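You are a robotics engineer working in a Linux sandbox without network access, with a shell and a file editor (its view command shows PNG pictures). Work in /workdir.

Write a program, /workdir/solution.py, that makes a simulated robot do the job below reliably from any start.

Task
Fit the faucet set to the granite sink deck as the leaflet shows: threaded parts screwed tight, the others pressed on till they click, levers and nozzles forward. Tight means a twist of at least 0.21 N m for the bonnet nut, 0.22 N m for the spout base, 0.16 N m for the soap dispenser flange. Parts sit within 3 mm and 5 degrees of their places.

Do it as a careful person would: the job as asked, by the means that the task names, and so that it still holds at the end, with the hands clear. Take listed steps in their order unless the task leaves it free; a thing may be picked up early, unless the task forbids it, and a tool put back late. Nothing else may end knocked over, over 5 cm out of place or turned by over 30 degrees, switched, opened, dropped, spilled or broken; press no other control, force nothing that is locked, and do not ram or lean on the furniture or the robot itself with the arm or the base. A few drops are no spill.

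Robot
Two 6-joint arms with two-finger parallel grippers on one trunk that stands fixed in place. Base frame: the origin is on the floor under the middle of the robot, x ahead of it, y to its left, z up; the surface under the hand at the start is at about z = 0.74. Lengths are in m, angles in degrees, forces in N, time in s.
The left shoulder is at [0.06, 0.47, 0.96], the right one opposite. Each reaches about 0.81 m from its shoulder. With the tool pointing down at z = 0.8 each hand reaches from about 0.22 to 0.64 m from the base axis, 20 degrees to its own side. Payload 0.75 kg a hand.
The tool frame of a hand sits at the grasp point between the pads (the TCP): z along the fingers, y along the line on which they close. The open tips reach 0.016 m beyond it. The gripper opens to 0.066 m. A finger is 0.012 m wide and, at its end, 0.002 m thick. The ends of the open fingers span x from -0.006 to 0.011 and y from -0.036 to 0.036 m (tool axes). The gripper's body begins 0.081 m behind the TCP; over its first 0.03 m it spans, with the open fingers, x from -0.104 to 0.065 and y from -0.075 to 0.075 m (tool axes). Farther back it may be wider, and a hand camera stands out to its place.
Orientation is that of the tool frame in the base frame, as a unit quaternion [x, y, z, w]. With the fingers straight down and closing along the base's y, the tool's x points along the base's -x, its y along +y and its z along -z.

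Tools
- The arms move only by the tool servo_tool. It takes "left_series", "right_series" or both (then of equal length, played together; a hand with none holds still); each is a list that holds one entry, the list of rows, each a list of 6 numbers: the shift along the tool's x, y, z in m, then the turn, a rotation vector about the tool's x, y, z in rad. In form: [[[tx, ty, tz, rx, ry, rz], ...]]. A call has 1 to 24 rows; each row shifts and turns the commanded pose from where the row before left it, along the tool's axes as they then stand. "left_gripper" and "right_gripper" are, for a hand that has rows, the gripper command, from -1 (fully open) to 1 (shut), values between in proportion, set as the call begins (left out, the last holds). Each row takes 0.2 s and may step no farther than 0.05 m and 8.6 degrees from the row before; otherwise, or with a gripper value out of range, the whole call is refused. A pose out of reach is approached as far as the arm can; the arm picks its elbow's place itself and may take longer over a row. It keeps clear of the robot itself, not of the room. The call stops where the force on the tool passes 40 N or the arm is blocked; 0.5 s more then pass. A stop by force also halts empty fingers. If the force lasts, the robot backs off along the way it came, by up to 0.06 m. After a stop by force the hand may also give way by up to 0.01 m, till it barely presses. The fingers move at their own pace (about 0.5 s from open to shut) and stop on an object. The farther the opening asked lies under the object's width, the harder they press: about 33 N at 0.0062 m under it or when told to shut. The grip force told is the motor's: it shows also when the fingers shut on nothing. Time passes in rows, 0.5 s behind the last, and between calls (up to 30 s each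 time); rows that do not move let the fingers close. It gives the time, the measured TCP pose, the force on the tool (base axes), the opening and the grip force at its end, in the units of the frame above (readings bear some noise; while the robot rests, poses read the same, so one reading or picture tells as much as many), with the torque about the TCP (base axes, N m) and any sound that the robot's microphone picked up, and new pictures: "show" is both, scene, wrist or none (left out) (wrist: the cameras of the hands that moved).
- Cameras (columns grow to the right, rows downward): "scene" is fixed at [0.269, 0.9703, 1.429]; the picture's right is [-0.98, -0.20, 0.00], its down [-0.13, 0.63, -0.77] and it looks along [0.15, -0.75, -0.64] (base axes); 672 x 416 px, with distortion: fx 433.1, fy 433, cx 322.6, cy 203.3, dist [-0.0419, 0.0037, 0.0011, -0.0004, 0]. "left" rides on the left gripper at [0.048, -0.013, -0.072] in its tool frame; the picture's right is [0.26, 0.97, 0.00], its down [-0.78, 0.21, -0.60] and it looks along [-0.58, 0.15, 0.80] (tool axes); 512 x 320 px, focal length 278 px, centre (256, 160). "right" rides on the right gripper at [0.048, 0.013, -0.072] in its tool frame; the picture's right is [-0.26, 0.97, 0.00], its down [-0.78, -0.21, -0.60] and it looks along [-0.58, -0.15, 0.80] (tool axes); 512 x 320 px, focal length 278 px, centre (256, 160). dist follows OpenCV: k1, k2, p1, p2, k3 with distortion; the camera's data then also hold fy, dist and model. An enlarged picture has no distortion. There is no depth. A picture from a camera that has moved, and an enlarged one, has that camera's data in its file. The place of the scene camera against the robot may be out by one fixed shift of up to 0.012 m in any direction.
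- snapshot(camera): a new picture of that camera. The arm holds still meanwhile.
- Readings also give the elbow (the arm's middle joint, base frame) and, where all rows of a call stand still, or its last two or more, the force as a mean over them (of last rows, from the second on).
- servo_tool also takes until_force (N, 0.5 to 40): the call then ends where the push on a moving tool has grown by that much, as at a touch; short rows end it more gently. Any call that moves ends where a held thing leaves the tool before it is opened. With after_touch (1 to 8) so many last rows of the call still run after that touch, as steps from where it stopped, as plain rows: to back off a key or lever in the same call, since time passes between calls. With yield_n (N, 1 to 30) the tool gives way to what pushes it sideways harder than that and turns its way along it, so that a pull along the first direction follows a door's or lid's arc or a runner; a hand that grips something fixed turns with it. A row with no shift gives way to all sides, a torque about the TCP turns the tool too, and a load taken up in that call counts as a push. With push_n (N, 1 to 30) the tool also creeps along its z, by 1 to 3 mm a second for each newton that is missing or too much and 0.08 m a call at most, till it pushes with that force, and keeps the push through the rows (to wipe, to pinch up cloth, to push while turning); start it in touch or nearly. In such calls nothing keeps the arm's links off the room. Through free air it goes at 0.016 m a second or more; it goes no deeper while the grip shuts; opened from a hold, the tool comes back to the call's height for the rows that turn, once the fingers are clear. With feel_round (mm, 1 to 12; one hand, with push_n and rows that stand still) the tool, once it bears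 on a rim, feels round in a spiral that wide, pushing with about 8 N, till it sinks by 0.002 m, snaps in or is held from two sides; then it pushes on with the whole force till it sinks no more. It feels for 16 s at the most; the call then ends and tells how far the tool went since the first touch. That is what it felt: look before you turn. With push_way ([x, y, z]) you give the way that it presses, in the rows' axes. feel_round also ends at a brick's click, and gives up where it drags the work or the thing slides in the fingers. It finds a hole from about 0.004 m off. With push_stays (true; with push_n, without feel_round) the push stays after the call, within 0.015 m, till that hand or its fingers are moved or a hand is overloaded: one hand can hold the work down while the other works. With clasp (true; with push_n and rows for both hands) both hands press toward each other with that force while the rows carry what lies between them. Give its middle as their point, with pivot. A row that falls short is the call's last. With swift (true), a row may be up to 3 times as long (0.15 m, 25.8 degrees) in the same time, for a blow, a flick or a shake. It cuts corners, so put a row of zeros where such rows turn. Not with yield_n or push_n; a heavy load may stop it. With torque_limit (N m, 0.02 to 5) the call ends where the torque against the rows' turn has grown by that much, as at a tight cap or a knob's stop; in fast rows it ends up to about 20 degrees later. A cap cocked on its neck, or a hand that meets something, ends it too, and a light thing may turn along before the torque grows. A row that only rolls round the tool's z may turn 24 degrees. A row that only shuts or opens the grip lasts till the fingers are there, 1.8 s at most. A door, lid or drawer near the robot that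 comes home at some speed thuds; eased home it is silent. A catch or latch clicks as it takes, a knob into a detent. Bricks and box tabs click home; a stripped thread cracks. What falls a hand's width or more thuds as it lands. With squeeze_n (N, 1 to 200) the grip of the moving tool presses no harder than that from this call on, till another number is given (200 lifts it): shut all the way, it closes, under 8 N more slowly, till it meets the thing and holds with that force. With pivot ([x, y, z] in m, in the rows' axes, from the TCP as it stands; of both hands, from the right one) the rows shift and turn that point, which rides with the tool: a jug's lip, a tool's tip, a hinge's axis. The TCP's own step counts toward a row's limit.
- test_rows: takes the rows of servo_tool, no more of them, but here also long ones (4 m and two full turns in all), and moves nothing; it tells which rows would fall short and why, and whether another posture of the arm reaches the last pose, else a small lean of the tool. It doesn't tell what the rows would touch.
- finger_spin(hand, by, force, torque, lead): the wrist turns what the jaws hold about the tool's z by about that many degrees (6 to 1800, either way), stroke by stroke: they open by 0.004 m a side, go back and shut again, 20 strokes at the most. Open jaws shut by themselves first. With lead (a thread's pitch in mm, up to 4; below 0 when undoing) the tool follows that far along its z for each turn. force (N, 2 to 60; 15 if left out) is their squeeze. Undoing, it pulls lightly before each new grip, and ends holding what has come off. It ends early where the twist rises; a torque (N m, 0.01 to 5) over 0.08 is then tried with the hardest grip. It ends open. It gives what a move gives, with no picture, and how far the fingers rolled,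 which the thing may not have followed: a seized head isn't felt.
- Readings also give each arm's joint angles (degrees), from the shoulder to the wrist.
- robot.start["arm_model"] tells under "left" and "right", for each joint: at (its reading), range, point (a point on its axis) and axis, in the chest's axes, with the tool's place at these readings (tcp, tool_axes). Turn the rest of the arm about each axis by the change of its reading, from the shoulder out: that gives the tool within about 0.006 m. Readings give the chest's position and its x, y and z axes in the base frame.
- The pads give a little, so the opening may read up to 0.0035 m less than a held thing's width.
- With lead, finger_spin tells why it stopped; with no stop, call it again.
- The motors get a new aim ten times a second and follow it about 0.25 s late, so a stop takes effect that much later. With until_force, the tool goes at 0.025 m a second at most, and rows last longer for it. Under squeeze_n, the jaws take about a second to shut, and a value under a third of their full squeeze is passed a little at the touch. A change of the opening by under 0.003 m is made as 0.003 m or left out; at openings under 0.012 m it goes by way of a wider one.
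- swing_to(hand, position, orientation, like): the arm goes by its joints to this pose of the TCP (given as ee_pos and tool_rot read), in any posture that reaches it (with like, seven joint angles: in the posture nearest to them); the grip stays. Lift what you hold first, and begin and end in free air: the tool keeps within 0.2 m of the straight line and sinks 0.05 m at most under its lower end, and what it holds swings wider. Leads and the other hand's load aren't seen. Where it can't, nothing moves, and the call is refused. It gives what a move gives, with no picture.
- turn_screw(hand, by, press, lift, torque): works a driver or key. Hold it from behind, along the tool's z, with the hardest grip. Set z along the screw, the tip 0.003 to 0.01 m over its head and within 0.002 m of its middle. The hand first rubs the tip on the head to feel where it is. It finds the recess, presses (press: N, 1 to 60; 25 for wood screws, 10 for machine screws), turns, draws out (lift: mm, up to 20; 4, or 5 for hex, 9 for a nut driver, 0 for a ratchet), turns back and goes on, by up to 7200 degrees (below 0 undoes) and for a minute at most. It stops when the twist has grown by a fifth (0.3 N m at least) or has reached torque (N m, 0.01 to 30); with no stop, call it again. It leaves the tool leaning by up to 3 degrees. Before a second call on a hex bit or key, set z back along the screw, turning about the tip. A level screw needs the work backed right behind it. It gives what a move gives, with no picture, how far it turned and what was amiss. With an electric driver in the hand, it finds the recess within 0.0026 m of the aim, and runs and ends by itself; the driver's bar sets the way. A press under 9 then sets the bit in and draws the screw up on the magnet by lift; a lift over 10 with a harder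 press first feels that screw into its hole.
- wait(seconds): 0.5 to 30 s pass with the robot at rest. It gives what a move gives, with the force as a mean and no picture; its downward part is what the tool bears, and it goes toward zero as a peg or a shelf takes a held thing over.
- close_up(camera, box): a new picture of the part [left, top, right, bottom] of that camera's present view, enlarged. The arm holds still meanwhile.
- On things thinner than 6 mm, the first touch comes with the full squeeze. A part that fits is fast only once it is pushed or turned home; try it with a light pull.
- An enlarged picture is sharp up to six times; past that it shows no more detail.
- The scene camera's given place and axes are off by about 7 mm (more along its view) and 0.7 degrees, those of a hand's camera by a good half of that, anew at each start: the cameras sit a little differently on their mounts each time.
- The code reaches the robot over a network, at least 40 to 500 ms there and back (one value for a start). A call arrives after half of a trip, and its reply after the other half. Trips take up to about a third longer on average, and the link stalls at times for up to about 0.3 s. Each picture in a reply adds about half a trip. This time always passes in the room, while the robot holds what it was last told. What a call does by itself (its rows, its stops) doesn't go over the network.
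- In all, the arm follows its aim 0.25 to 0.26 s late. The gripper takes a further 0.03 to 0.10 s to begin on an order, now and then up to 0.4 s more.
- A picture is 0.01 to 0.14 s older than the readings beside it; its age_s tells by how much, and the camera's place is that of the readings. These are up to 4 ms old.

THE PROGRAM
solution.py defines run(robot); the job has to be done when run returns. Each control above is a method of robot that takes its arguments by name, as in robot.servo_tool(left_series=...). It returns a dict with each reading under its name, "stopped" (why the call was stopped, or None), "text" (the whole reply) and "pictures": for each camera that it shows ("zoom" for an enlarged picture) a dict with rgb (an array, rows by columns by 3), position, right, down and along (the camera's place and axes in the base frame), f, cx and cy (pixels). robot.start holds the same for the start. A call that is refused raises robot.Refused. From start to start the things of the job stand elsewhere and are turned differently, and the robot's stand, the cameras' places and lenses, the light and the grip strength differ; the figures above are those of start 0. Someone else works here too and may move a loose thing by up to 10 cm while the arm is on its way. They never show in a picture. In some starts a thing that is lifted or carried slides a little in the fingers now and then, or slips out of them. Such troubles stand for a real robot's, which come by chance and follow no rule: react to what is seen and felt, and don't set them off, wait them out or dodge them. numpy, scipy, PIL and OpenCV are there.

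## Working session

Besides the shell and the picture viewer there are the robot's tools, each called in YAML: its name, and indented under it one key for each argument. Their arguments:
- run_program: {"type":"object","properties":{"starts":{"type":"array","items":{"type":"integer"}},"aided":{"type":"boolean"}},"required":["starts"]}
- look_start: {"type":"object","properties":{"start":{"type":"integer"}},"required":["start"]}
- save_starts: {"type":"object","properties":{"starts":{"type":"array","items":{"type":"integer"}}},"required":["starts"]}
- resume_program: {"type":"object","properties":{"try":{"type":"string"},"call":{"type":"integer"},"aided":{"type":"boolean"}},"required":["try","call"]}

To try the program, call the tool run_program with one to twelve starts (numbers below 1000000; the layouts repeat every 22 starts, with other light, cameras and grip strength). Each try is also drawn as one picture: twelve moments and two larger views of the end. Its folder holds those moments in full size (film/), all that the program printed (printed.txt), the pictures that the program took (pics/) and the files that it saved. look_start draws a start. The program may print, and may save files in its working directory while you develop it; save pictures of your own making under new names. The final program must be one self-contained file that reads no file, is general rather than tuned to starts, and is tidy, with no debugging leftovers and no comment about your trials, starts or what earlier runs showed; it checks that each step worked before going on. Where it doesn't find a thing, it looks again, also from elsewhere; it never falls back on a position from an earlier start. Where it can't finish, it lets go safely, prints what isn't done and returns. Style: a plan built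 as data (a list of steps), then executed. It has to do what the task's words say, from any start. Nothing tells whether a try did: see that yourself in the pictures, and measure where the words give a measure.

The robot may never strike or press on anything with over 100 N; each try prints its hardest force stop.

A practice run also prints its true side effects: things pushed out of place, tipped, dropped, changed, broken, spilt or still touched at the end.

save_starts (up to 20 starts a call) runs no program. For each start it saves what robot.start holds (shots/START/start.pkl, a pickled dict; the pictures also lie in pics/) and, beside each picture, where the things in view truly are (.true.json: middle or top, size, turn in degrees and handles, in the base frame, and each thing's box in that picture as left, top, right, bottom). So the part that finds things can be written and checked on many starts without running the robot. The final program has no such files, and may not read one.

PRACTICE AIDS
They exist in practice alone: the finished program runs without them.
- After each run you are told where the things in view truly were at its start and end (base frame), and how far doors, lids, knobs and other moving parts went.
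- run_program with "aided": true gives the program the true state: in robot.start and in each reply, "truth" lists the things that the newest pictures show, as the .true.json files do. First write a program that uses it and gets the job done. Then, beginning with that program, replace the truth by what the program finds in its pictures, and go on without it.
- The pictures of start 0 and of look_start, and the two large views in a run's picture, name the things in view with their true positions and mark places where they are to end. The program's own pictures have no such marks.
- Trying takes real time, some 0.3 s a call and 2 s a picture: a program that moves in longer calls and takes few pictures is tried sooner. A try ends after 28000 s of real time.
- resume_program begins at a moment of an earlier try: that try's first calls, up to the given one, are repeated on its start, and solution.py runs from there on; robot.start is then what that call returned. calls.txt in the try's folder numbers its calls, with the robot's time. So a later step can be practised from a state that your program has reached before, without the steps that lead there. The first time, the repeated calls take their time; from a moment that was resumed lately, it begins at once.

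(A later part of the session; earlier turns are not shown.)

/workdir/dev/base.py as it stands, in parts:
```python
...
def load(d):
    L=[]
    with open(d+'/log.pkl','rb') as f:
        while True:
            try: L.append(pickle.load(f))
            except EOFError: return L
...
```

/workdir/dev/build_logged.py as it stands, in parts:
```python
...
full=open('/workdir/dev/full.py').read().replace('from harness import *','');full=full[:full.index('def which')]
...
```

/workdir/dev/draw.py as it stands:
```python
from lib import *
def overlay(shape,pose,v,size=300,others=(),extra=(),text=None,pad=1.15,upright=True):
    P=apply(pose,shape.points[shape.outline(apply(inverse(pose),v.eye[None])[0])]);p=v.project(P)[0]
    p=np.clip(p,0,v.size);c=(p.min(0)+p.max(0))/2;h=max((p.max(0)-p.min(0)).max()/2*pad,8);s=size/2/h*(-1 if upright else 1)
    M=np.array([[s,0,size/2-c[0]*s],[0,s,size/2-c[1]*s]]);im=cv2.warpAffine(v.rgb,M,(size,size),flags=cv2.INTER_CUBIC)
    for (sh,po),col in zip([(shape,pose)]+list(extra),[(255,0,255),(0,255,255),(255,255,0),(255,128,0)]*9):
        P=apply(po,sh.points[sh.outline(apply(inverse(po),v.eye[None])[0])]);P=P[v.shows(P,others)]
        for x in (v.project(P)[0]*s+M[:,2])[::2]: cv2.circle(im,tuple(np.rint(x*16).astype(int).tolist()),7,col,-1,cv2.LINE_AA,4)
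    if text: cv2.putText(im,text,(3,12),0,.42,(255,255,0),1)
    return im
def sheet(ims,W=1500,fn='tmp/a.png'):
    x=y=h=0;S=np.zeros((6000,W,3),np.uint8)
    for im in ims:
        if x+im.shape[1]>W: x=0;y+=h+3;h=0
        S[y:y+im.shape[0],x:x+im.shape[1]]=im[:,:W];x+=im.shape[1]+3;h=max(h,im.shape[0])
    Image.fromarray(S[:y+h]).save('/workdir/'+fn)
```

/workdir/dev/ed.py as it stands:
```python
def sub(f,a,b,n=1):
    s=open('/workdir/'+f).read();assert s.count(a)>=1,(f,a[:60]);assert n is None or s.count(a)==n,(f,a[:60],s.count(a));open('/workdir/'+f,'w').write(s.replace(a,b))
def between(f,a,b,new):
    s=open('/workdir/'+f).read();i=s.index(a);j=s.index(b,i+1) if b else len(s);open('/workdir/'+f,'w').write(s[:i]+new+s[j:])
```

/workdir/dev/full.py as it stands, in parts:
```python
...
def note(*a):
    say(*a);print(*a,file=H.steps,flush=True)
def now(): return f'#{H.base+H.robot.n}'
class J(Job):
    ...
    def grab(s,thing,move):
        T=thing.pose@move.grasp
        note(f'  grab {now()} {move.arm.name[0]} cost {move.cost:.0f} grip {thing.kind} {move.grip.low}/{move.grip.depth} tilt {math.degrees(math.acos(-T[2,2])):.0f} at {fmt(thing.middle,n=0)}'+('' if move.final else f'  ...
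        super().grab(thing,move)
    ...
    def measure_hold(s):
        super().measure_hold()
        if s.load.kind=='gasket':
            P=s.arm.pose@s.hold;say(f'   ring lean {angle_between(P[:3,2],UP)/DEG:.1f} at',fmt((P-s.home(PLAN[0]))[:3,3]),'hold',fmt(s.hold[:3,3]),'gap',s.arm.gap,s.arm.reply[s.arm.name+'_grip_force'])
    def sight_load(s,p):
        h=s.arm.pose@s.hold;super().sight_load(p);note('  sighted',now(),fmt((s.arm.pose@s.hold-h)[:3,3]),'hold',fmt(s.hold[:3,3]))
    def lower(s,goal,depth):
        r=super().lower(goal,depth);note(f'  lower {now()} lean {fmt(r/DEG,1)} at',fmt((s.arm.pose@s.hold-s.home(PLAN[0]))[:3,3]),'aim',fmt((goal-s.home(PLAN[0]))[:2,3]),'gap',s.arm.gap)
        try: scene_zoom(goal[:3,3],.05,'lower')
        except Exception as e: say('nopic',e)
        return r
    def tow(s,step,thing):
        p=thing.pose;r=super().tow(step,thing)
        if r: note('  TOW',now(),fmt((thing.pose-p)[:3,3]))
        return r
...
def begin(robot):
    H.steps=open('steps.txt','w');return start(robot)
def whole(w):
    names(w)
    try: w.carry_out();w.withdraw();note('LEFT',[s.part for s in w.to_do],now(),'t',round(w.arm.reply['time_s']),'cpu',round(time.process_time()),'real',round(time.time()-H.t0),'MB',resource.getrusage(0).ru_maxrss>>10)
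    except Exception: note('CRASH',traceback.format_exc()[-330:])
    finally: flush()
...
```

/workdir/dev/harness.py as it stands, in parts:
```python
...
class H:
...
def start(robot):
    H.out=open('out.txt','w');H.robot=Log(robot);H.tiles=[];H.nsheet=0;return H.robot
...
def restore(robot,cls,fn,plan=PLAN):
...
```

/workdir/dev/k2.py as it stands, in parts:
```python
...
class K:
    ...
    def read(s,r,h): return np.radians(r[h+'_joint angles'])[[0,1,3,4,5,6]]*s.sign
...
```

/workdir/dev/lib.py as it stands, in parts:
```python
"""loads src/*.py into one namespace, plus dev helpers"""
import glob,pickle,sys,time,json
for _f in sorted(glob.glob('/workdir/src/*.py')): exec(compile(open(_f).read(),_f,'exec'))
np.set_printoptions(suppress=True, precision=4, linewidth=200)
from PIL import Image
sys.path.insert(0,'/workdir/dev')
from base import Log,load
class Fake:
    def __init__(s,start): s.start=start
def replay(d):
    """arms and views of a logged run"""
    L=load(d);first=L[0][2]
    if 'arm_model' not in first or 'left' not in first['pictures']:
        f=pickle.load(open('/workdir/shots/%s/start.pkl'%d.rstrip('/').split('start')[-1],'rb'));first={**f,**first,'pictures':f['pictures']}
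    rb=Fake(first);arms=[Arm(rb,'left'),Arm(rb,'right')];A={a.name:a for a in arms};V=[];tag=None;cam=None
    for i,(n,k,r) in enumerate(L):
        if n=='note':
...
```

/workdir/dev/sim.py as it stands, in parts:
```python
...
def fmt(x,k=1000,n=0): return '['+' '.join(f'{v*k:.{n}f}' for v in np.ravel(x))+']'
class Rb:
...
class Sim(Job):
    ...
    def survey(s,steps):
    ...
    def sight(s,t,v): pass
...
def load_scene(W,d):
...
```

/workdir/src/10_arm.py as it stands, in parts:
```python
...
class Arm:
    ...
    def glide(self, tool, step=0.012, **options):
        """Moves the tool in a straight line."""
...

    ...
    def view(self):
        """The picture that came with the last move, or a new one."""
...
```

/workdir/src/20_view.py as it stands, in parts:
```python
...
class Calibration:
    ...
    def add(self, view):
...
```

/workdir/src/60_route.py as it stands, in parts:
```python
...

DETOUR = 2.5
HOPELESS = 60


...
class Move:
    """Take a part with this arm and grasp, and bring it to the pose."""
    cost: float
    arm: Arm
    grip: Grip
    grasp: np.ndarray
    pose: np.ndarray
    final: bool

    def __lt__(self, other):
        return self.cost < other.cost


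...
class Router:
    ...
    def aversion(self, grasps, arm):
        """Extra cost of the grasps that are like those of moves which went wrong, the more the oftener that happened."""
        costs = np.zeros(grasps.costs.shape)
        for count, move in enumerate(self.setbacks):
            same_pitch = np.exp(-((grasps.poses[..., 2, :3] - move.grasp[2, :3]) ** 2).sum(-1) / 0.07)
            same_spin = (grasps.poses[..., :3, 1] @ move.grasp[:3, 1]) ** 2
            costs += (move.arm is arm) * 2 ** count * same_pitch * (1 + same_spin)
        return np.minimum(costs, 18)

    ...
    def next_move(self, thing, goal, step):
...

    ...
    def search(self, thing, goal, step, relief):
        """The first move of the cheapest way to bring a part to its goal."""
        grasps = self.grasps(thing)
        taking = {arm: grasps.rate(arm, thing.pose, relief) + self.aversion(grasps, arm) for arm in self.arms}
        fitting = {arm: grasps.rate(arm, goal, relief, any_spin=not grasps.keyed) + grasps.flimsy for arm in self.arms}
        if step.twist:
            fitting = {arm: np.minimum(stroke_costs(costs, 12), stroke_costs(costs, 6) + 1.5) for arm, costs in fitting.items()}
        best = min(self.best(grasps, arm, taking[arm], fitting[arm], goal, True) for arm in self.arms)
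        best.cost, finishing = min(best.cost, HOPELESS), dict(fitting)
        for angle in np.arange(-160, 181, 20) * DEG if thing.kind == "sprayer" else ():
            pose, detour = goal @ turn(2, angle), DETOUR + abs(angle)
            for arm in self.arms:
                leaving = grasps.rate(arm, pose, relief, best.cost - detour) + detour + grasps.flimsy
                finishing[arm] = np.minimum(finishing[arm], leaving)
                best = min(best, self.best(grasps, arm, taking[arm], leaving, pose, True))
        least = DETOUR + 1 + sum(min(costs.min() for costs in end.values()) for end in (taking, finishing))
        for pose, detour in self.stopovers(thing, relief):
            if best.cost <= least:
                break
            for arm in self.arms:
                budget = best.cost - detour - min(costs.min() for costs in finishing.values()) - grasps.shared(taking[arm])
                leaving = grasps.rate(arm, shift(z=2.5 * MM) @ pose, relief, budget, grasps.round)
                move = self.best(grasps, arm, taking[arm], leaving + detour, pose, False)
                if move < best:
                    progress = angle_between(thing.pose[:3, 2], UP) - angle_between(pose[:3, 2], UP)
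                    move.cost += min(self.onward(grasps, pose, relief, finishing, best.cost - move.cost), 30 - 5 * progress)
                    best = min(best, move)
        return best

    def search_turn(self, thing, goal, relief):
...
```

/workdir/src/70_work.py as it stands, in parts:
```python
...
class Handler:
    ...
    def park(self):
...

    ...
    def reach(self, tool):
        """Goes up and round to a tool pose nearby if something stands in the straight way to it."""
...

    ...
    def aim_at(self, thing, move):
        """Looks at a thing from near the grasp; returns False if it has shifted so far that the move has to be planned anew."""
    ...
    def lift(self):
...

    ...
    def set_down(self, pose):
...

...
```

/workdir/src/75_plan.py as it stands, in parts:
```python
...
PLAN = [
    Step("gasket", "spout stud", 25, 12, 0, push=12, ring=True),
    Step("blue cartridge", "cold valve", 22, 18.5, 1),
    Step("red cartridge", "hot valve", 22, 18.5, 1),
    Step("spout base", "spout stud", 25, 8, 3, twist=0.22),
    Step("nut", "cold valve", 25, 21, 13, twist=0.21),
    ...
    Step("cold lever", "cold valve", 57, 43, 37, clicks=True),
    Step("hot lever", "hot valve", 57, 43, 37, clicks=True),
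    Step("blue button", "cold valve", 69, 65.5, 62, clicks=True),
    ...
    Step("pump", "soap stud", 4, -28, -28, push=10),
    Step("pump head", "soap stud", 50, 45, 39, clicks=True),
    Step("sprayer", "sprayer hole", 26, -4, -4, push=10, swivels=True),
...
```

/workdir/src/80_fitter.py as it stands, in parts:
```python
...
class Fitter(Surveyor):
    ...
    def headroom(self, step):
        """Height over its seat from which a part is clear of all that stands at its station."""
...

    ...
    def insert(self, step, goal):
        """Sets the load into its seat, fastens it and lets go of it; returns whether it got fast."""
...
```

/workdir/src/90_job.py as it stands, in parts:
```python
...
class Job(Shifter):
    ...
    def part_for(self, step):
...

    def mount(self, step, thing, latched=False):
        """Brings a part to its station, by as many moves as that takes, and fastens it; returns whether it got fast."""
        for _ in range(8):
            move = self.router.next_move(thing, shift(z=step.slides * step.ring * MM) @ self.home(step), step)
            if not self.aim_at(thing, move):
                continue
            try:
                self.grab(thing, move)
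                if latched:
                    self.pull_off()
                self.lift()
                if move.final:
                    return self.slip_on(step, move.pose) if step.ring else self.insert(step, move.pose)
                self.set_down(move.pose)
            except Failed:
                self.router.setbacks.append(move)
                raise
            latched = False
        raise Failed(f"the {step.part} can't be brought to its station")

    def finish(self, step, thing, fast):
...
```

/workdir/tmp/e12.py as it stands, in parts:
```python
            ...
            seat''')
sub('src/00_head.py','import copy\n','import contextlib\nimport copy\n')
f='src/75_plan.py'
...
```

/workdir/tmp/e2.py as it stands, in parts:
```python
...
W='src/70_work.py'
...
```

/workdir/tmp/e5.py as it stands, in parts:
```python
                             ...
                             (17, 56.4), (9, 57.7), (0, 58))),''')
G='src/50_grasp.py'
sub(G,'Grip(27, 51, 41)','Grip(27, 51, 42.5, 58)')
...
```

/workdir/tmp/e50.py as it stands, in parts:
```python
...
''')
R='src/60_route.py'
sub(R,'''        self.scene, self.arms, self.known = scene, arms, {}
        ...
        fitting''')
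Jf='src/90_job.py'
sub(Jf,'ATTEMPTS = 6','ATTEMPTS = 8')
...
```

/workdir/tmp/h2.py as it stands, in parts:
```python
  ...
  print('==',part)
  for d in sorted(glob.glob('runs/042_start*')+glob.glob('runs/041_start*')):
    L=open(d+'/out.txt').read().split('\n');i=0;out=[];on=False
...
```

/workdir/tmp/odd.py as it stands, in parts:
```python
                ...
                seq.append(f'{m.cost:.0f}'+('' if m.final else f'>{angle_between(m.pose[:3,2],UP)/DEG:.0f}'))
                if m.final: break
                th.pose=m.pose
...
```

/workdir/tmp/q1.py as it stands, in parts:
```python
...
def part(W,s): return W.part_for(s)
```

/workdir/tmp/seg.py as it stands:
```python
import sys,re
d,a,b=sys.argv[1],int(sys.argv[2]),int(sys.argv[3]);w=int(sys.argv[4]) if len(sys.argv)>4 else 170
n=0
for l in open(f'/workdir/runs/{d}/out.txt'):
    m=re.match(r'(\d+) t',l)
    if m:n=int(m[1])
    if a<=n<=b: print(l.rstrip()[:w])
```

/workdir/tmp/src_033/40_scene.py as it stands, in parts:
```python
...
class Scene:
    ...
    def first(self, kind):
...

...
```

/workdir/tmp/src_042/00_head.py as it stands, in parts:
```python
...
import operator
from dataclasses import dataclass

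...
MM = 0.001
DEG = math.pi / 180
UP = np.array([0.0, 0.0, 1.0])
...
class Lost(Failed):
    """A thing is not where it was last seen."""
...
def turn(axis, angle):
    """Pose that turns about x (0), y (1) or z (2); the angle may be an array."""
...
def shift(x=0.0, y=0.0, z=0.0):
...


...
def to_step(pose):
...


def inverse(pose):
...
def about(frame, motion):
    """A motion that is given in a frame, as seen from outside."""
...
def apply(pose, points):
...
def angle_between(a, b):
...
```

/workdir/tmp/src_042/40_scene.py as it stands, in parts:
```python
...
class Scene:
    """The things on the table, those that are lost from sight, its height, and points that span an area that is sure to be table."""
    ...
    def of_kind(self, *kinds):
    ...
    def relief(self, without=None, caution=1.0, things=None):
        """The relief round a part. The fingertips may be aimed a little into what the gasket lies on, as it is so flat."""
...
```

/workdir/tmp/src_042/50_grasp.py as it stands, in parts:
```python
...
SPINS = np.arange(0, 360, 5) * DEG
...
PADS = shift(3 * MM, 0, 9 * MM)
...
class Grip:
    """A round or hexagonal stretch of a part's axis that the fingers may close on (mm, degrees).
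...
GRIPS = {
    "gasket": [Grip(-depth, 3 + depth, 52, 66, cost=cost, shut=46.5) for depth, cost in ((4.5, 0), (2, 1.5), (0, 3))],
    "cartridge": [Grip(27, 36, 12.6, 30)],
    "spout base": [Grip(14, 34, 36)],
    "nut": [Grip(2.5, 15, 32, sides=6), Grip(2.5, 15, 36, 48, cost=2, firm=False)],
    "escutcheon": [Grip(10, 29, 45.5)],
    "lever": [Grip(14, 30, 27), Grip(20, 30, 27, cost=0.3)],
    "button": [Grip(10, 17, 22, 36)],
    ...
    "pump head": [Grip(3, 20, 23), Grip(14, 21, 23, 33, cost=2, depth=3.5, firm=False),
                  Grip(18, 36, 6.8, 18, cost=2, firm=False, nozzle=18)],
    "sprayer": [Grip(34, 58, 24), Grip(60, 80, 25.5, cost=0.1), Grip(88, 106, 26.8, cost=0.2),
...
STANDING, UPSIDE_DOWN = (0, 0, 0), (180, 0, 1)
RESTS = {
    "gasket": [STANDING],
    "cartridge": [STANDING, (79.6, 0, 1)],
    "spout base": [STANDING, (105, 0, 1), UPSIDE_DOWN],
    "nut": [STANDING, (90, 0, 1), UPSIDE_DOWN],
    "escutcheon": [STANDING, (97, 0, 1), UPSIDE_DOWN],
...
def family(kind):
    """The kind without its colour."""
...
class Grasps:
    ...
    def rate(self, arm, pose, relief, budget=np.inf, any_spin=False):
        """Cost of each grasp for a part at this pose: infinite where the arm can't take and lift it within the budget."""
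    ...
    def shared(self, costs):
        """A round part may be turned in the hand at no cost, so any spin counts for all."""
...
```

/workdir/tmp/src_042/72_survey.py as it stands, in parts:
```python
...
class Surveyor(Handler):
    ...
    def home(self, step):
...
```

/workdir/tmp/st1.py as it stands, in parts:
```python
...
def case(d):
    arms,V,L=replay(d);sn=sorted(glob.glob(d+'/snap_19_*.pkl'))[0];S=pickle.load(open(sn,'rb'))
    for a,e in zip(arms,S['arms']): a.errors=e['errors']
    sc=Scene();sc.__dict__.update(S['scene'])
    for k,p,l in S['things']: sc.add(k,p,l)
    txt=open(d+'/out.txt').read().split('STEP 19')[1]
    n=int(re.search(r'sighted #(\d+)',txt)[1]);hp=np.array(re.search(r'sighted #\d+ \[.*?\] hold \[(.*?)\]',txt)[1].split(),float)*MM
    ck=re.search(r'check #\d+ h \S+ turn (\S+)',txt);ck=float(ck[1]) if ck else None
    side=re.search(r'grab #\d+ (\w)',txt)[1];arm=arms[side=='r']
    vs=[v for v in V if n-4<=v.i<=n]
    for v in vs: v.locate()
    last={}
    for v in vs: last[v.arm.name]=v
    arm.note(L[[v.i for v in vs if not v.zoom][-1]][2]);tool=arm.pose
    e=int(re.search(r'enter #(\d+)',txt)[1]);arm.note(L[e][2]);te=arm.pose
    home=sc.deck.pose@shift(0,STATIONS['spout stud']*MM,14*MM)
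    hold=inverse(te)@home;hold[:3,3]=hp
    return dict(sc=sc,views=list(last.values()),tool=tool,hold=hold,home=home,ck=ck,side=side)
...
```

```bash
cd /workdir; cat > tmp/e51.py <<'E'
import sys;sys.path.insert(0,'dev')
from ed import *
G='src/50_grasp.py';R='src/60_route.py'
sub(G,'"lever": [Grip(14, 30, 27), Grip(20, 30, 27, cost=0.3)],','"lever": [Grip(14, 30, 27), Grip(20, 30, 27, cost=0.3), Grip(28, 42, 10.5, 22, cost=12, depth=5, firm=False, nozzle=21)],')
sub(G,'Grip(18, 36, 6.8, 18, cost=2, firm=False, nozzle=18)],','Grip(18, 36, 6.8, 18, cost=2, firm=False, nozzle=18), Grip(18, 30, 6.8, 18, cost=12, depth=4, firm=False, nozzle=18)],')
sub(R,'''DETOUR = 2.5
HOPELESS = 60
''','''DETOUR, DEAD_END, HOPELESS = 2.5, 30, 60
''')
sub(R,'''    """Take a part with this arm and grasp, and bring it to the pose."""''','''    """Take a part with this arm and grasp, and bring it to the pose, which is its goal, a rest or one from which it topples."""''')
sub(R,'''    final: bool

''','''    final: bool
    topples: bool = False

''')
sub(R,'''best.cost - move.cost), 30 - 5 * progress)
                    best = min(best, move)
        return best
''','''best.cost - move.cost), DEAD_END - 5 * progress)
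                    best = min(best, move)
        if best.cost > DEAD_END and STANDING in RESTS[family(thing.kind)]:
            return next(self.topplings(thing, taking, relief), best)
        return best

    def topplings(self, thing, taking, relief):
        """Moves that let a part which lies awkwardly go just over a free spot, so that it lands another way; the most upright first."""
        grasps, spots = self.grasps(thing), self.spots(relief, 0.04)[:3]
        for lean in np.arange(0, angle_between(thing.pose[:3, 2], UP) - 45 * DEG, 15 * DEG):
            moves = [Move(HOPELESS, *[None] * 5)]
            for spot, yaw, roll, arm in itertools.product(spots, SPINS[::9], SPINS[::18] if grasps.keyed else [0], self.arms):
                pose = turn(2, yaw) @ turn(1, lean) @ turn(2, roll)
                pose = shift(*spot, self.scene.table + 0.015 - apply(pose, thing.shape.sparse)[:, 2].min()) @ pose
                leaving = grasps.rate(arm, pose, relief, min(moves).cost - grasps.shared(taking[arm]), grasps.round)
                moves.append(self.best(grasps, arm, taking[arm], leaving, pose, False))
            if min(moves).cost < HOPELESS:
                yield replace(min(moves), topples=True)
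''')
sub('src/00_head.py','from dataclasses import dataclass','from dataclasses import dataclass, replace')
sub('src/90_job.py','''                raise
            latched = False
''','''                raise
            if move.topples:
                raise Lost(f"the {step.part} was tipped over to get at it")
            latched = False
''')
sub('tmp/odd.py',"if m.final: break","if m.topples: seq.append(f'T {time.time()-t:.0f}s')\n                if m.final or m.topples: break")
E
python3 tmp/e51.py; (OMP_NUM_THREADS=1 timeout 570 python3 tmp/odd.py 3 head sprayer > tmp/oB.txt 2>&1 &) ; OMP_NUM_THREADS=1 timeout 570 python3 tmp/odd.py 3 nut lever button 2>&1 | cut -c1-350; cat tmp/oB.txt
```

```text
nut | 0: 1 | 0: 2 | 90: 6>30 T 15s | 90: 11>0 1 | 180: 9>90 T 16s | 180: 9>90 T 13s
cold lever | 0: 1 | 0: 1 | 94: 28>30 T 12s | 94: 36>0 T 12s | 94: 28>30 T 12s | 94: 35>0 T 11s | 174: 31>75 T 28s | 174: 6>60 T 25s
blue button | 0: 1 | 0: 1 | 45: 1 | 45: 2 | 180: 4>90 T 5s | 180: 5>90 T 5s
```

```bash
cd /workdir; cat dev/build_logged.py dev/wrap_whole.py dev/build.py; cat tmp/oB.txt; python3 - <<'E'
import pickle
for n in (0,1,2,3,4,5,6,7): print(n,pickle.load(open(f'/workdir/shots/{n}/start.pkl','rb'))['left_ee_pos'])
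import glob
for d in ('041_start22','042_start25','041_start26','041_start29'):
    print(d,pickle.load(open(f'/workdir/runs/{d}/log.pkl','rb'))[2]['left_ee_pos'])
E
for d in runs/042_start*; do tail -1 $d/steps.txt | sed -E 's/LEFT \[.*\]//' | cut -c1-60; done | tr '\n' ';'
```

```text
"""python3 dev/build_logged.py [cap] -> single-file solution.py with the logging harness appended"""
import glob,re,sys
src='\n\n'.join(open(f).read() for f in sorted(glob.glob('/workdir/src/*.py')))
base=open('/workdir/dev/base.py').read();log=base[base.index('class Log'):base.index('def load')]
draw=open('/workdir/dev/draw.py').read().replace('from lib import *','')
har=open('/workdir/dev/harness.py').read().replace('import lib\n','').replace('from lib import *\n','').replace('from draw import overlay,sheet\n','').replace('_locate=lib.locate','_locate=locate').replace('lib.locate=locate_;','')
full=open('/workdir/dev/full.py').read().replace('from harness import *','');full=full[:full.index('def which')]
cap=sys.argv[1] if len(sys.argv)>1 else '4300'
open('/workdir/solution.py','w').write(src+'\nimport pickle,time,sys\nfrom PIL import Image\n'+log+draw+har+full+f'''
def run(robot):
    global TIME_LIMIT
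    TIME_LIMIT=H.cap={cap}
    whole(J(begin(robot),PLAN))
''')
import sys; sys.path.insert(0,'/workdir/dev')
from full import *
import lib
def run(robot):
    lib.ATTEMPTS=4;H.cap=4200
    whole(J(begin(robot),PLAN))
"""python3 dev/build.py -> writes the clean solution.py"""
import glob
open('/workdir/solution.py','w').write('\n\n'.join(open(f).read() for f in sorted(glob.glob('/workdir/src/*.py'))))
0 [0.3131, 0.1661, 1.0503]
1 [0.3312, 0.124, 0.9932]
2 [0.2884, 0.0324, 1.0671]
3 [0.3614, 0.2957, 1.0356]
4 [0.3115, 0.168, 1.0622]
5 [0.3189, 0.1545, 1.0318]
6 [0.2853, 0.0534, 1.0456]
7 [0.2767, 0.0867, 1.0687]
041_start22 [0.307, 0.1771, 1.0941]
042_start25 [0.335, 0.2507, 1.0894]
041_start26 [0.3133, 0.1645, 1.081]
041_start29 [0.3367, 0.109, 1.0319]
 #1759 t 4392 cpu 1258 real 5885 MB 358; #1081 t 2744 cpu 276 real 3862 MB 362; #1048 t 2415 cpu 273 real 3252 MB 375; #1161 t 2866 cpu 463 real 4159 MB 375; #1151 t 2452 cpu 285 real 3526 MB 374; #1225 t 3076 cpu 388 real 4192 MB 374; #1122 t 2582 cpu 513 real 3851 MB 397; #470 t 1175 cpu 202 real 1584 MB 314; #1276 t 2825 cpu 321 real 3819 MB 367; #1513 t 3697 cpu 959 real 5175 MB 374; #1332 t 3292 cpu 411 real 4313 MB 368; #1280 t 3330 cpu 512 real 4513 MB 388;
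```

```bash
cd /workdir; cat > dev/staged.py <<'E'
class Watch(J):
    """stereo for every part; first heading of the pump head and the spout is wrong"""
    once=set()
    def line_up(s,step,goal):
        g=super().line_up(step,goal);s.rival_holds.append(s.hold)
        if step.part in('pump head','spout') and step.part not in s.once: s.once.add(step.part);note('  STAGE turned');g=g@turn(2,8*DEG)
        return g
class Fool(J):
    """first entry of some parts is 6 mm off and taken for good; first press of others is too weak"""
    once=set()
    def enter(s,step,seat):
        if step.part in('pump head','spout','cap') and step.part not in s.once:
            s.once.add(step.part);note('  STAGE fooled');seat=shift(0,6*MM)@seat;s.reach(shift(z=s.headroom(step)+.018)@seat)
            s.arm.glide(shift(z=(step.entry-step.seat+3)*MM)@seat,step=.006);return seat
        return super().enter(step,seat)
    def fasten(s,step,seat):
        if step.part in('holder','blue button','cold lever','cover') and step.part not in s.once:
            s.once.add(step.part);note('  STAGE weak');step=replace(step,push=1.5)
        return super().fasten(step,seat)
class Drop(J):
    """some parts are first dropped on their side or head"""
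    once=set()
    def mount(s,step,thing,latched=False):
        leans={'cold lever':(80,70,60),'blue button':(120,110,100),'pump head':(120,110,100,90)}.get(step.part,())
        if step.part not in s.once:
            s.once.add(step.part);g=s.router.grasps(thing);rel=s.scene.relief(thing);taking={a:g.rate(a,thing.pose,rel) for a in s.arms}
            for lean in leans:
                M=[Move(HOPELESS,*[None]*5)]
                for spot,yaw,roll,a in itertools.product(s.router.spots(rel,.04)[:3],SPINS[::9],([90,-90] if 'lever' in step.part else [180,90,-90] if g.keyed else [0]),s.arms):
                    p=turn(2,yaw)@turn(1,lean*DEG)@turn(2,roll*DEG);p=shift(*spot,s.scene.table+.02-apply(p,thing.shape.sparse)[:,2].min())@p
                    M.append(s.router.best(g,a,taking[a],g.rate(a,p,rel,min(M).cost-g.shared(taking[a]),g.round),p,False))
                if min(M).cost<HOPELESS:
                    note('  STAGE drop',lean);s.aim_at(thing,min(M));s.grab(thing,min(M));s.lift();s.set_down(min(M).pose);raise Lost('staged')
        return super().mount(step,thing,latched)
def staged(robot):
    for pos,cls,steps in (([0.3312,0.124,0.9932],Watch,range(20)),([0.2884,0.0324,1.0671],Fool,(0,1,3,4,6,8,10,12,13,14,15,16,17,19)),([0.3115,0.168,1.0622],Drop,(1,4,6,8,10,14,16,17))):
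        if np.allclose(robot.start['left_ee_pos'],pos,atol=2e-4): return cls,[PLAN[i] for i in steps]
    return J,PLAN
E
python3 - <<'E'
import sys;sys.path.insert(0,'dev')
from ed import *
sub('dev/build_logged.py',"+har+full+f'''","+har+full+open('/workdir/dev/staged.py').read()+f'''")
sub('dev/build_logged.py',"    whole(J(begin(robot),PLAN))","    cls,plan=staged(robot);whole(cls(begin(robot),plan))")
sub('dev/full.py',"""    def sight_load(s,p):
        h=s.arm.pose@s.hold;super().sight_load(p);note('  sighted',now(),fmt((s.arm.pose@s.hold-h)[:3,3]),'hold',fmt(s.hold[:3,3]))
""","""    def sight_load(s,p):
        h=s.arm.pose@s.hold;n=len(s.rival_holds);super().sight_load(p);g=s.arm.pose@s.hold
        note('  sighted',now(),fmt((g-h)[:3,3]),'turn',fmt(to_step(g@inverse(h))[3:],1/DEG),'rivals',n,len(s.rival_holds))
    def would_stay(s,step,goal):
        r=super().would_stay(step,goal);P=s.arm.pose@s.hold;note('  STAY',now(),r,fmt((P-goal)[:3,3]),f'lean {angle_between(P[:3,2],UP)/DEG:.1f}');return r
    def attainable(s,goal,*a):
        r=super().attainable(goal,*a)
        if r is not goal: note('  RESPIN',now(),fmt(to_step(inverse(goal)@r)[3:],1/DEG,0))
        return r
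""")
sub('dev/full.py',"f' > {fmt(move.pose[:2,3],n=0)}'))","f' > {fmt(move.pose[:2,3],n=0)} lean {angle_between(move.pose[:3,2],UP)/DEG:.0f}')+' TOPPLE'*move.topples)")
E
cat tmp/oB.txt; pgrep -fa odd.py
```

```text
pump head | 0: 4>0 1 | 0: 2 | 90: 10>30 T 22s | 90: 35>0 T 23s | 90: 31>0 T 25s | 90: 18>0 1 | 180: 7>75 T 50s | 180: 5>75 T 44s
17484 timeout 570 python3 tmp/odd.py 3 head sprayer
```

```bash
cd /workdir; cat >> dev/staged.py <<'E'
def whole_survey(s,steps):
    if not hasattr(s,'skipped'): s.skipped=[p for p in PLAN if p not in steps]
    J.survey(s,list(steps)+s.skipped)
Fool.survey=Drop.survey=whole_survey
E
python3 tmp/seg.py 042_start53 1270 1296 200 | grep -E 'fit spout|sighted|grab' | cut -c1-150
cat > tmp/st3.py <<'E'
import sys;sys.path.insert(0,'/workdir/dev')
from harness import *
import harness
loc=harness._locate
c=pickle.load(open('tmp/st2.pkl','rb'))['53'];sh=Scene().shapes['spout'];h=c['hold']
for a in (-10,-5,0,5,10):
    g=about(PADS,turn(1,a*DEG))@h;p,s=loc(sh,g,c['V'],(1.5,1.5,1.5,2,2,2.5),g@shift(*sh.middle),c['others']);print(a,fmt(g[:3,3]),f'{s:.2f}',fmt(p[:3,3]),fmt(to_step(p@inverse(h))[3:],1/DEG))
E
OMP_NUM_THREADS=1 python3 tmp/st3.py
cat > tmp/at1.py <<'E'
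import sys;sys.path.insert(0,'/workdir/dev')
from sim import *
for d,tip in (('042_start39',-16),('042_start56',-13),('042_start56',13),('042_start32',13),('042_start32',-13)):
    import os
    n=int(d.split('start')[1]);W=G.W=Sim(Rb(pickle.load(open(f'/workdir/runs/{d}/log.pkl','rb'))[2]),PLAN);load_scene(W,d)
    for W.arm in W.arms: W.park()
    st=PLAN[0];th=W.part_for(st);goal=shift(z=.012)@W.home(st);m=W.router.next_move(th,goal,st)
    if not m.final: th.pose=m.pose;m=W.router.next_move(th,goal,st)
    W.arm,W.load,W.grip=m.arm,th,m.grip;h=inverse(m.grasp);W.hold=about(shift(*h[:3,3]),turn(1,tip*DEG))@h
    try: r=W.attainable(m.pose,range(-16,17,2));print(d,tip,m.arm.name,round(m.cost),r is m.pose,fmt(to_step(inverse(m.pose)@r)[3:],1/DEG),'lean',round(angle_between(r[:3,2],UP)/DEG))
    except Failed as e: print(d,e)
    if n==39:
        W.load=None
        for k in range(6):
            m=W.router.next_move(th,goal,st);print('   ',m.arm.name,round(m.cost),m.grip.low,round(math.degrees(math.acos(-(th.pose@m.grasp)[2,2]))),m.final);W.router.setbacks.append(m)
E
OMP_NUM_THREADS=1 timeout 500 python3 tmp/at1.py; cat tmp/oB.txt
```

```text
   fit spout 3.5 score 0.57 moved [0.8 0.8 -1.5] turned [0.0 -0.1 -0.1] -> [656.5 434.6 747.7]
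  grab #1279 l cost 7 grip spout 92/12 tilt 56 at [600 439 847]
   fit spout 1.2 score 0.75 moved [0.3 1.3 -0.2] turned [0.2 -1.6 0.1] -> [83.3 1.1 66.2]
   fit spout 3.5 score 0.51 moved [-0.3 0.3 3.5] turned [-1.0 1.9 2.6] -> [84.4 4.9 64.2]
   fit spout 1 score 0.84 moved [1.8 2.8 -3.4] turned [4.0 -0.3 2.1] -> [84.4 0.6 64.8]
   fit spout 1.2 score 0.48 moved [0.1 0.4 0.6] turned [-0.1 -0.7 0.3] -> [83.3 1.5 66.1]
   fit spout 3.5 score 0.57 moved [-3.7 0.5 12.6] turned [0.1 -8.8 4.0] -> [65.1 5.4 87.2]
   fit spout 1 score 0.55 moved [-4.8 -3.4 11.4] turned [-11.3 1.0 -5.3] -> [85.9 3.5 64.1]
   fit spout 1.5 score 0.30 moved [-2.9 -0.0 -2.5] turned [-0.4 2.5 -2.6] -> [68.2 3.3 81.8]
  sighted #1294 [-3.8 4.2 2.3] hold [68.2 3.3 81.8]
-10 [54.6 3.3 92.0] 0.19 [54.8 1.7 92.0] [0.0 -10.5 -1.9]
-5 [61.6 3.3 87.2] 0.26 [70.5 -0.2 84.3] [-3.1 -4.0 -6.4]
0 [68.2 3.3 81.8] 0.26 [69.3 0.8 81.9] [0.1 0.1 -2.3]
5 [74.3 3.3 75.8] 0.25 [74.8 0.8 75.7] [-0.2 4.0 -1.4]
10 [79.9 3.3 69.4] 0.26 [75.5 1.0 73.6] [0.4 5.4 -1.0]
042_start39 -16 right 3 False [1 -8 15] lean 8
    right 3 -4.5 50 True
    right 4 -4.5 45 True
    right 7 -4.5 55 True
    right 9 -4.5 45 True
    right 11 -4.5 45 True
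    right 15 -2 10 False
042_start56 -13 right 1 False [8 -1 -0] lean 8
042_start56 13 right 1 True [-0 -0 -0] lean 0
042_start32 13 left 8 True [0 0 0] lean 0
042_start32 -13 left 8 False [3 5 -0] lean 6
pump head | 0: 4>0 1 | 0: 2 | 90: 10>30 T 22s | 90: 35>0 T 23s | 90: 31>0 T 25s | 90: 18>0 1 | 180: 7>75 T 50s | 180: 5>75 T 44s
```

```bash
cd /workdir; python3 tmp/seg.py 042_start53 1279 1295 70 | grep -E '^[0-9]' | cut -c1-60 | tr '\n' ';'; cat > tmp/st4.py <<'E'
import sys;sys.path.insert(0,'/workdir/dev')
from full import *
import harness
d='042_start53';L=[x for x in load('runs/'+d) if x[0]!='note'];H.out=sys.stdout;H.steps=open('/dev/null','w');harness.tile=lambda *a,**k:None
class Tape:
    start=L[0][2];Refused=Exception;n=0
    def close_up(s,**k): s.n+=1;assert L[s.n][0]=='close_up',s.n;return L[s.n][2]
    def servo_tool(s,**k): s.n+=1;assert L[s.n][0]=='servo_tool',s.n;return L[s.n][2]
rb=H.robot=Tape();H.first=rb.start;w=restore(rb,J,d+'/'+sorted(glob.glob(f'runs/{d}/snap_19_*'))[0].split('/')[-1]);H.base=0
print([(i,L[i][0],list(L[i][2]['pictures'])) for i in range(1279,1296) if L[i][2]['pictures']])
a=w.arm=w.arms[0];th=w.scene.of_kind('spout')[0]
def at(i): rb.n=i;[x.note(L[i][2]) for x in w.arms]
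at(1279);w.sight(th,a.view())
pics=[i for i in range(1280,1296) if L[i][2]['pictures'] and L[i][0]=='servo_tool']
at(pics[0]-1);w.load,w.grip,w.hold=th,GRIPS['spout'][2],inverse(a.pose)@th.pose;w.hold[1,3]=0;print(fmt(w.hold[:3,3]))
at(pics[0]);w.measure_hold();print('hold',fmt(w.hold[:3,3]),len(w.rival_holds))
at(pics[1]);w.measure_hold();print('hold',fmt(w.hold[:3,3]),len(w.rival_holds))
at(pics[2]-1);w.sight_load(w.home(PLAN[19])[:3,3]+[0,0,.029]);print('hold',fmt(w.hold[:3,3]))
E
OMP_NUM_THREADS=1 timeout 500 python3 tmp/st4.py 2>&1 | cut -c1-170 | tail -32
```

```text
1279 t2884 l n15  at [492.7 346.2 999.3] err [-1.1 2.4 -2.6];1280 t2886 l n6  at [536.0 362.8 984.4] err [-106.0 -129.3 9;1281 t2892 l n24  at [641.8 494.0 891.5] err [-0.2 2.0 -0.6];1282 t2894 l n9  at [648.5 454.7 862.8] err [-2.0 2.3 -1.9] ;1283 t2896 l n4  at [650.9 445.3 857.4] err [-1.5 1.0 -1.7] ;1284 t2897 l n4  at [651.9 439.9 853.5] err [-1.5 0.5 -2.2] ;1285 t2898 l n2  at [652.7 439.4 854.0] err [-0.7 -0.1 -1.8];1286 t2901 l n9  at [655.7 438.6 906.1] err [2.3 -0.8 2.3] [;1287 t2905 l n15  at [637.7 268.3 1024.4] err [33.8 159.6 44;1288 t2910 l n24  at [605.8 111.4 982.5] err [1.9 2.8 2.3] [;1290 t2914 l n7  at [600.4 121.5 983.3] err [0.2 1.3 1.2] [-;1291 t2917 r n12  at [341.9 -360.2 1057.6] err [1.9 -0.2 -2.;1292 t2918 l n1  at [600.6 121.1 983.7] err [0.4 0.9 1.5] [-;1293 t2920 r n1  at [341.4 -360.1 1056.9] err [1.4 -0.1 -3.1;1295 t2924 r n12  at [221.8 -548.3 1117.3] err [1.8 1.7 -2.7;[(1279, 'servo_tool', ['left']), (1286, 'servo_tool', ['left']), (1288, 'servo_tool', ['left']), (1289, 'close_up', ['zoom']), (1292, 'servo_tool', ['left']), (1293, 'ser
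   fit spout 3.5 score 0.16 moved [-3.9 1.1 -0.3] turned [-1.7 -1.3 -1.8] -> [687.1 427.0 749.5]
Traceback (most recent call last):
  File "/workdir/tmp/st4.py", line 13, in <module>
    at(1279);w.sight(th,a.view())
             ~~~~~~~^^^^^^^^^^^^^
  File "/workdir/src/70_work.py", line 182, in sight
    raise Lost(f"the {thing.kind} is not where it was")
lib.Lost: the spout is not where it was
```

```bash
cd /workdir; sed -i 's/^at(1279);w.sight(th,a.view())/at(1279);th.pose[:3,3]=[.6565,.4346,.7477];w.sight(th,a.view());w.sight(th,a.view())/' tmp/st4.py; OMP_NUM_THREADS=1 timeout 500 python3 tmp/st4.py 2>&1 | cut -c1-170 | tail -22
```

```text
[(1279, 'servo_tool', ['left']), (1286, 'servo_tool', ['left']), (1288, 'servo_tool', ['left']), (1289, 'close_up', ['zoom']), (1292, 'servo_tool', ['left']), (1293, 'ser
   fit spout 3.5 score 0.57 moved [0.2 0.1 -0.7] turned [-0.4 -0.2 1.0] -> [657.1 435.0 747.2]
   fit spout 3.5 score 0.56 moved [0.3 0.3 -0.2] turned [0.0 -0.1 -0.1] -> [657.5 435.2 747.1]
[85.6 0.0 64.2]
   fit spout 1.2 score 0.72 moved [0.4 1.4 -0.6] turned [0.4 -1.8 0.1] -> [83.8 1.1 66.3]
   fit spout 3.5 score 0.55 moved [0.1 0.5 3.4] turned [-1.1 0.7 2.7] -> [83.9 5.2 65.7]
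   fit spout 1 score 0.84 moved [1.7 3.2 -3.4] turned [4.4 -0.3 2.3] -> [84.9 0.8 65.2]
hold [84.9 0.8 65.2] 2
   fit spout 1.2 score 0.46 moved [-0.1 0.4 0.6] turned [-0.0 -0.9 0.2] -> [83.5 1.5 66.8]
   fit spout 3.5 score 0.46 moved [-3.6 0.1 4.3] turned [-0.5 4.1 1.4] -> [85.1 3.2 63.8]
   fit spout 1 score 0.51 moved [-4.1 -1.6 5.3] turned [-5.8 -0.2 -4.3] -> [84.5 0.9 65.5]
hold [83.5 1.5 66.8] 2
1292 t2918 l n1  at [600.6 121.1 983.7] err [380.6 -428.9 -136.3] [-29.9 -39.0 -62.9] F[-10 4 -4] T[-0.05 -0.23 0.10] gap 19.2 
   fit deck+ 2 score 0.33 moved [0.7 -0.4 0.4] turned [-0.0 0.0 0.0] -> [0.6 -0.8 0.5]
1293 t2920 r n1  at [341.4 -360.1 1056.9] err [-165.3 -319.4 81.2] [-10.2 17.9 59.1] F[0 -1 3] T[-0.09 0.13 0.05] gap 65.9 
   fit deck+ 2 score 0.37 moved [-0.1 -0.5 -0.3] turned [-0.0 0.0 0.0] -> [-0.2 -0.9 -0.1]
   fit spout 1.5 score 0.34 moved [-0.6 -1.5 -0.6] turned [-0.7 2.8 1.5] -> [85.1 2.7 62.1]
   fit spout 1.5 score 0.43 moved [-2.1 0.1 0.4] turned [-0.4 1.8 -1.1] -> [84.8 0.3 64.1]
   fit spout 1.5 score 0.36 moved [-1.0 1.8 1.0] turned [-3.7 0.5 -2.8] -> [87.1 3.6 62.2]
  sighted #1294 [-1.9 1.9 1.3] turn [1.4 0.2 5.6] rivals 2 0
hold [84.8 0.3 64.1]
```

```bash
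cd /workdir; sed -i 's/\* 2 \*\* count \* same_pitch/* 2 ** (count + 1) * same_pitch/' src/60_route.py; cat > tmp/lv.py <<'E'
import sys;sys.path.insert(0,'/workdir/dev')
from harness import *
import re
for d in sorted(glob.glob('runs/042_start*')+glob.glob('runs/041_start*')):
    T=open(d+'/out.txt').read()
    for part in('hot lever','cold lever'):
        m=re.search(r'STEP \d+ '+part+r'(.*?)\n  check #\d+ h \S+ turn (\S+)',T,re.S)
        if not m: continue
        seg=m[1][m[1].rindex('  grab #'):];g=re.match(r'  grab #\d+ (\w) cost (\d+) grip \w+ lever (\S+) tilt (\d+)',seg)
        gaps=[float(x) for x in re.findall(r'gap (\S+)',seg) if float(x)<33];h=re.findall(r'lever 1.2 .*-> \[(.*?)\]',seg)
        push=re.findall(r'push (\d+) heard: snap',seg)
        if abs(float(m[2]))>1.5 or gaps[0]>27.3 or part[0]=='h': print(d[14:],part[:3],g[1],'c',g[2],g[3],'T',g[4],'gap',gaps[0],gaps[-1],'hold',h[0],'push',push,'turn',m[2])
E
python3 tmp/lv.py
```

```text
22 hot l c 2 14/9.0 T 35 gap 27.3 27.2 hold 16.4 -0.2 25.6 push ['19'] turn 0.4
26 hot l c 1 14/9.0 T 15 gap 27.2 27.2 hold 8.9 -0.6 30.2 push ['14'] turn -0.1
29 hot l c 2 14/9.0 T 35 gap 27.2 27.2 hold 17.7 0.2 26.6 push ['16'] turn 2.0
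34 hot l c 2 14/9.0 T 20 gap 29.0 27.1 hold 11.1 -0.1 28.7 push ['14'] turn 14.6
41 hot l c 1 14/9.0 T 35 gap 29.0 27.2 hold 17.6 0.3 26.3 push ['26'] turn 16.0
20 hot l c 2 14/9.0 T 5 gap 27.2 27.2 hold 5.7 -0.5 31.0 push ['12'] turn -0.2
21 hot l c 2 20/9.0 T 20 gap 25.9 25.4 hold 17.3 -0.3 35.7 push ['8'] turn -2.7
21 col r c 2 20/9.0 T 25 gap 27.3 27.3 hold 17.0 -0.3 33.4 push ['9'] turn 2.1
25 hot l c 1 14/9.0 T 10 gap 27.2 27.2 hold 7.4 -0.1 30.0 push ['14'] turn -0.2
30 hot l c 1 14/9.0 T 15 gap 27.2 27.2 hold 7.8 -0.0 30.8 push ['14'] turn 0.1
32 hot l c 1 14/9.0 T 15 gap 27.3 27.3 hold 9.3 0.1 29.1 push ['13'] turn -0.1
32 col l c 1 14/9.0 T 35 gap 28.2 27.3 hold 16.1 0.1 27.2 push ['16'] turn 6.0
33 hot l c 1 14/9.0 T 10 gap 28.9 27.3 hold 6.9 -0.1 29.7 push ['18'] turn -13.3
33 col l c 0 14/9.0 T 15 gap 29.1 29.0 hold 7.8 0.3 30.0 push ['9'] turn 0.7
37 hot l c 1 14/9.0 T 20 gap 27.3 27.3 hold 10.3 -0.2 28.6 push ['18'] turn 0.3
40 hot l c 1 14/9.0 T 15 gap 27.4 27.4 hold 8.6 0.5 30.7 push ['6'] turn -0.8
53 hot l c 3 20/9.0 T 15 gap 26.3 26.3 hold 11.1 -0.1 37.9 push ['11'] turn 0.5
56 hot l c 1 14/9.0 T 25 gap 28.9 27.4 hold 12.6 -0.3 29.2 push ['12'] turn -13.8
56 col r c 1 14/9.0 T 15 gap 27.4 27.0 hold 9.2 -0.4 31.1 push ['11'] turn -0.2
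63 hot l c 1 14/9.0 T 35 gap 29.1 29.1 hold 16.6 -0.1 27.4 push ['19'] turn 0.8
```

```bash
cd /workdir && ls && wc -l src/*.py && ls dev && ls runs | tail -15 && nproc
```

```text
dev
pics
runs
shots
solution.py
src
start0
tmp
   103 src/00_head.py
   259 src/10_arm.py
   202 src/15_shapes.py
   187 src/20_view.py
   135 src/30_fit.py
   133 src/40_scene.py
   101 src/45_find.py
   183 src/50_grasp.py
   224 src/60_route.py
   271 src/70_work.py
   204 src/72_survey.py
    51 src/75_plan.py
   349 src/80_fitter.py
   158 src/85_deck.py
   131 src/90_job.py
  2691 total
__pycache__
ba.py
base.py
build.py
build_logged.py
draw.py
ed.py
full.py
harness.py
joints.py
k2.py
kin.py
lib.py
o.sh
rz.py
sim.py
simall.sh
staged.py
track.py
tune.py
world1.py
wrap_whole.py
041_start34
041_start35
041_start41
042_start20
042_start21
042_start25
042_start30
042_start32
042_start33
042_start37
042_start39
042_start40
042_start53
042_start56
042_start63
2
```

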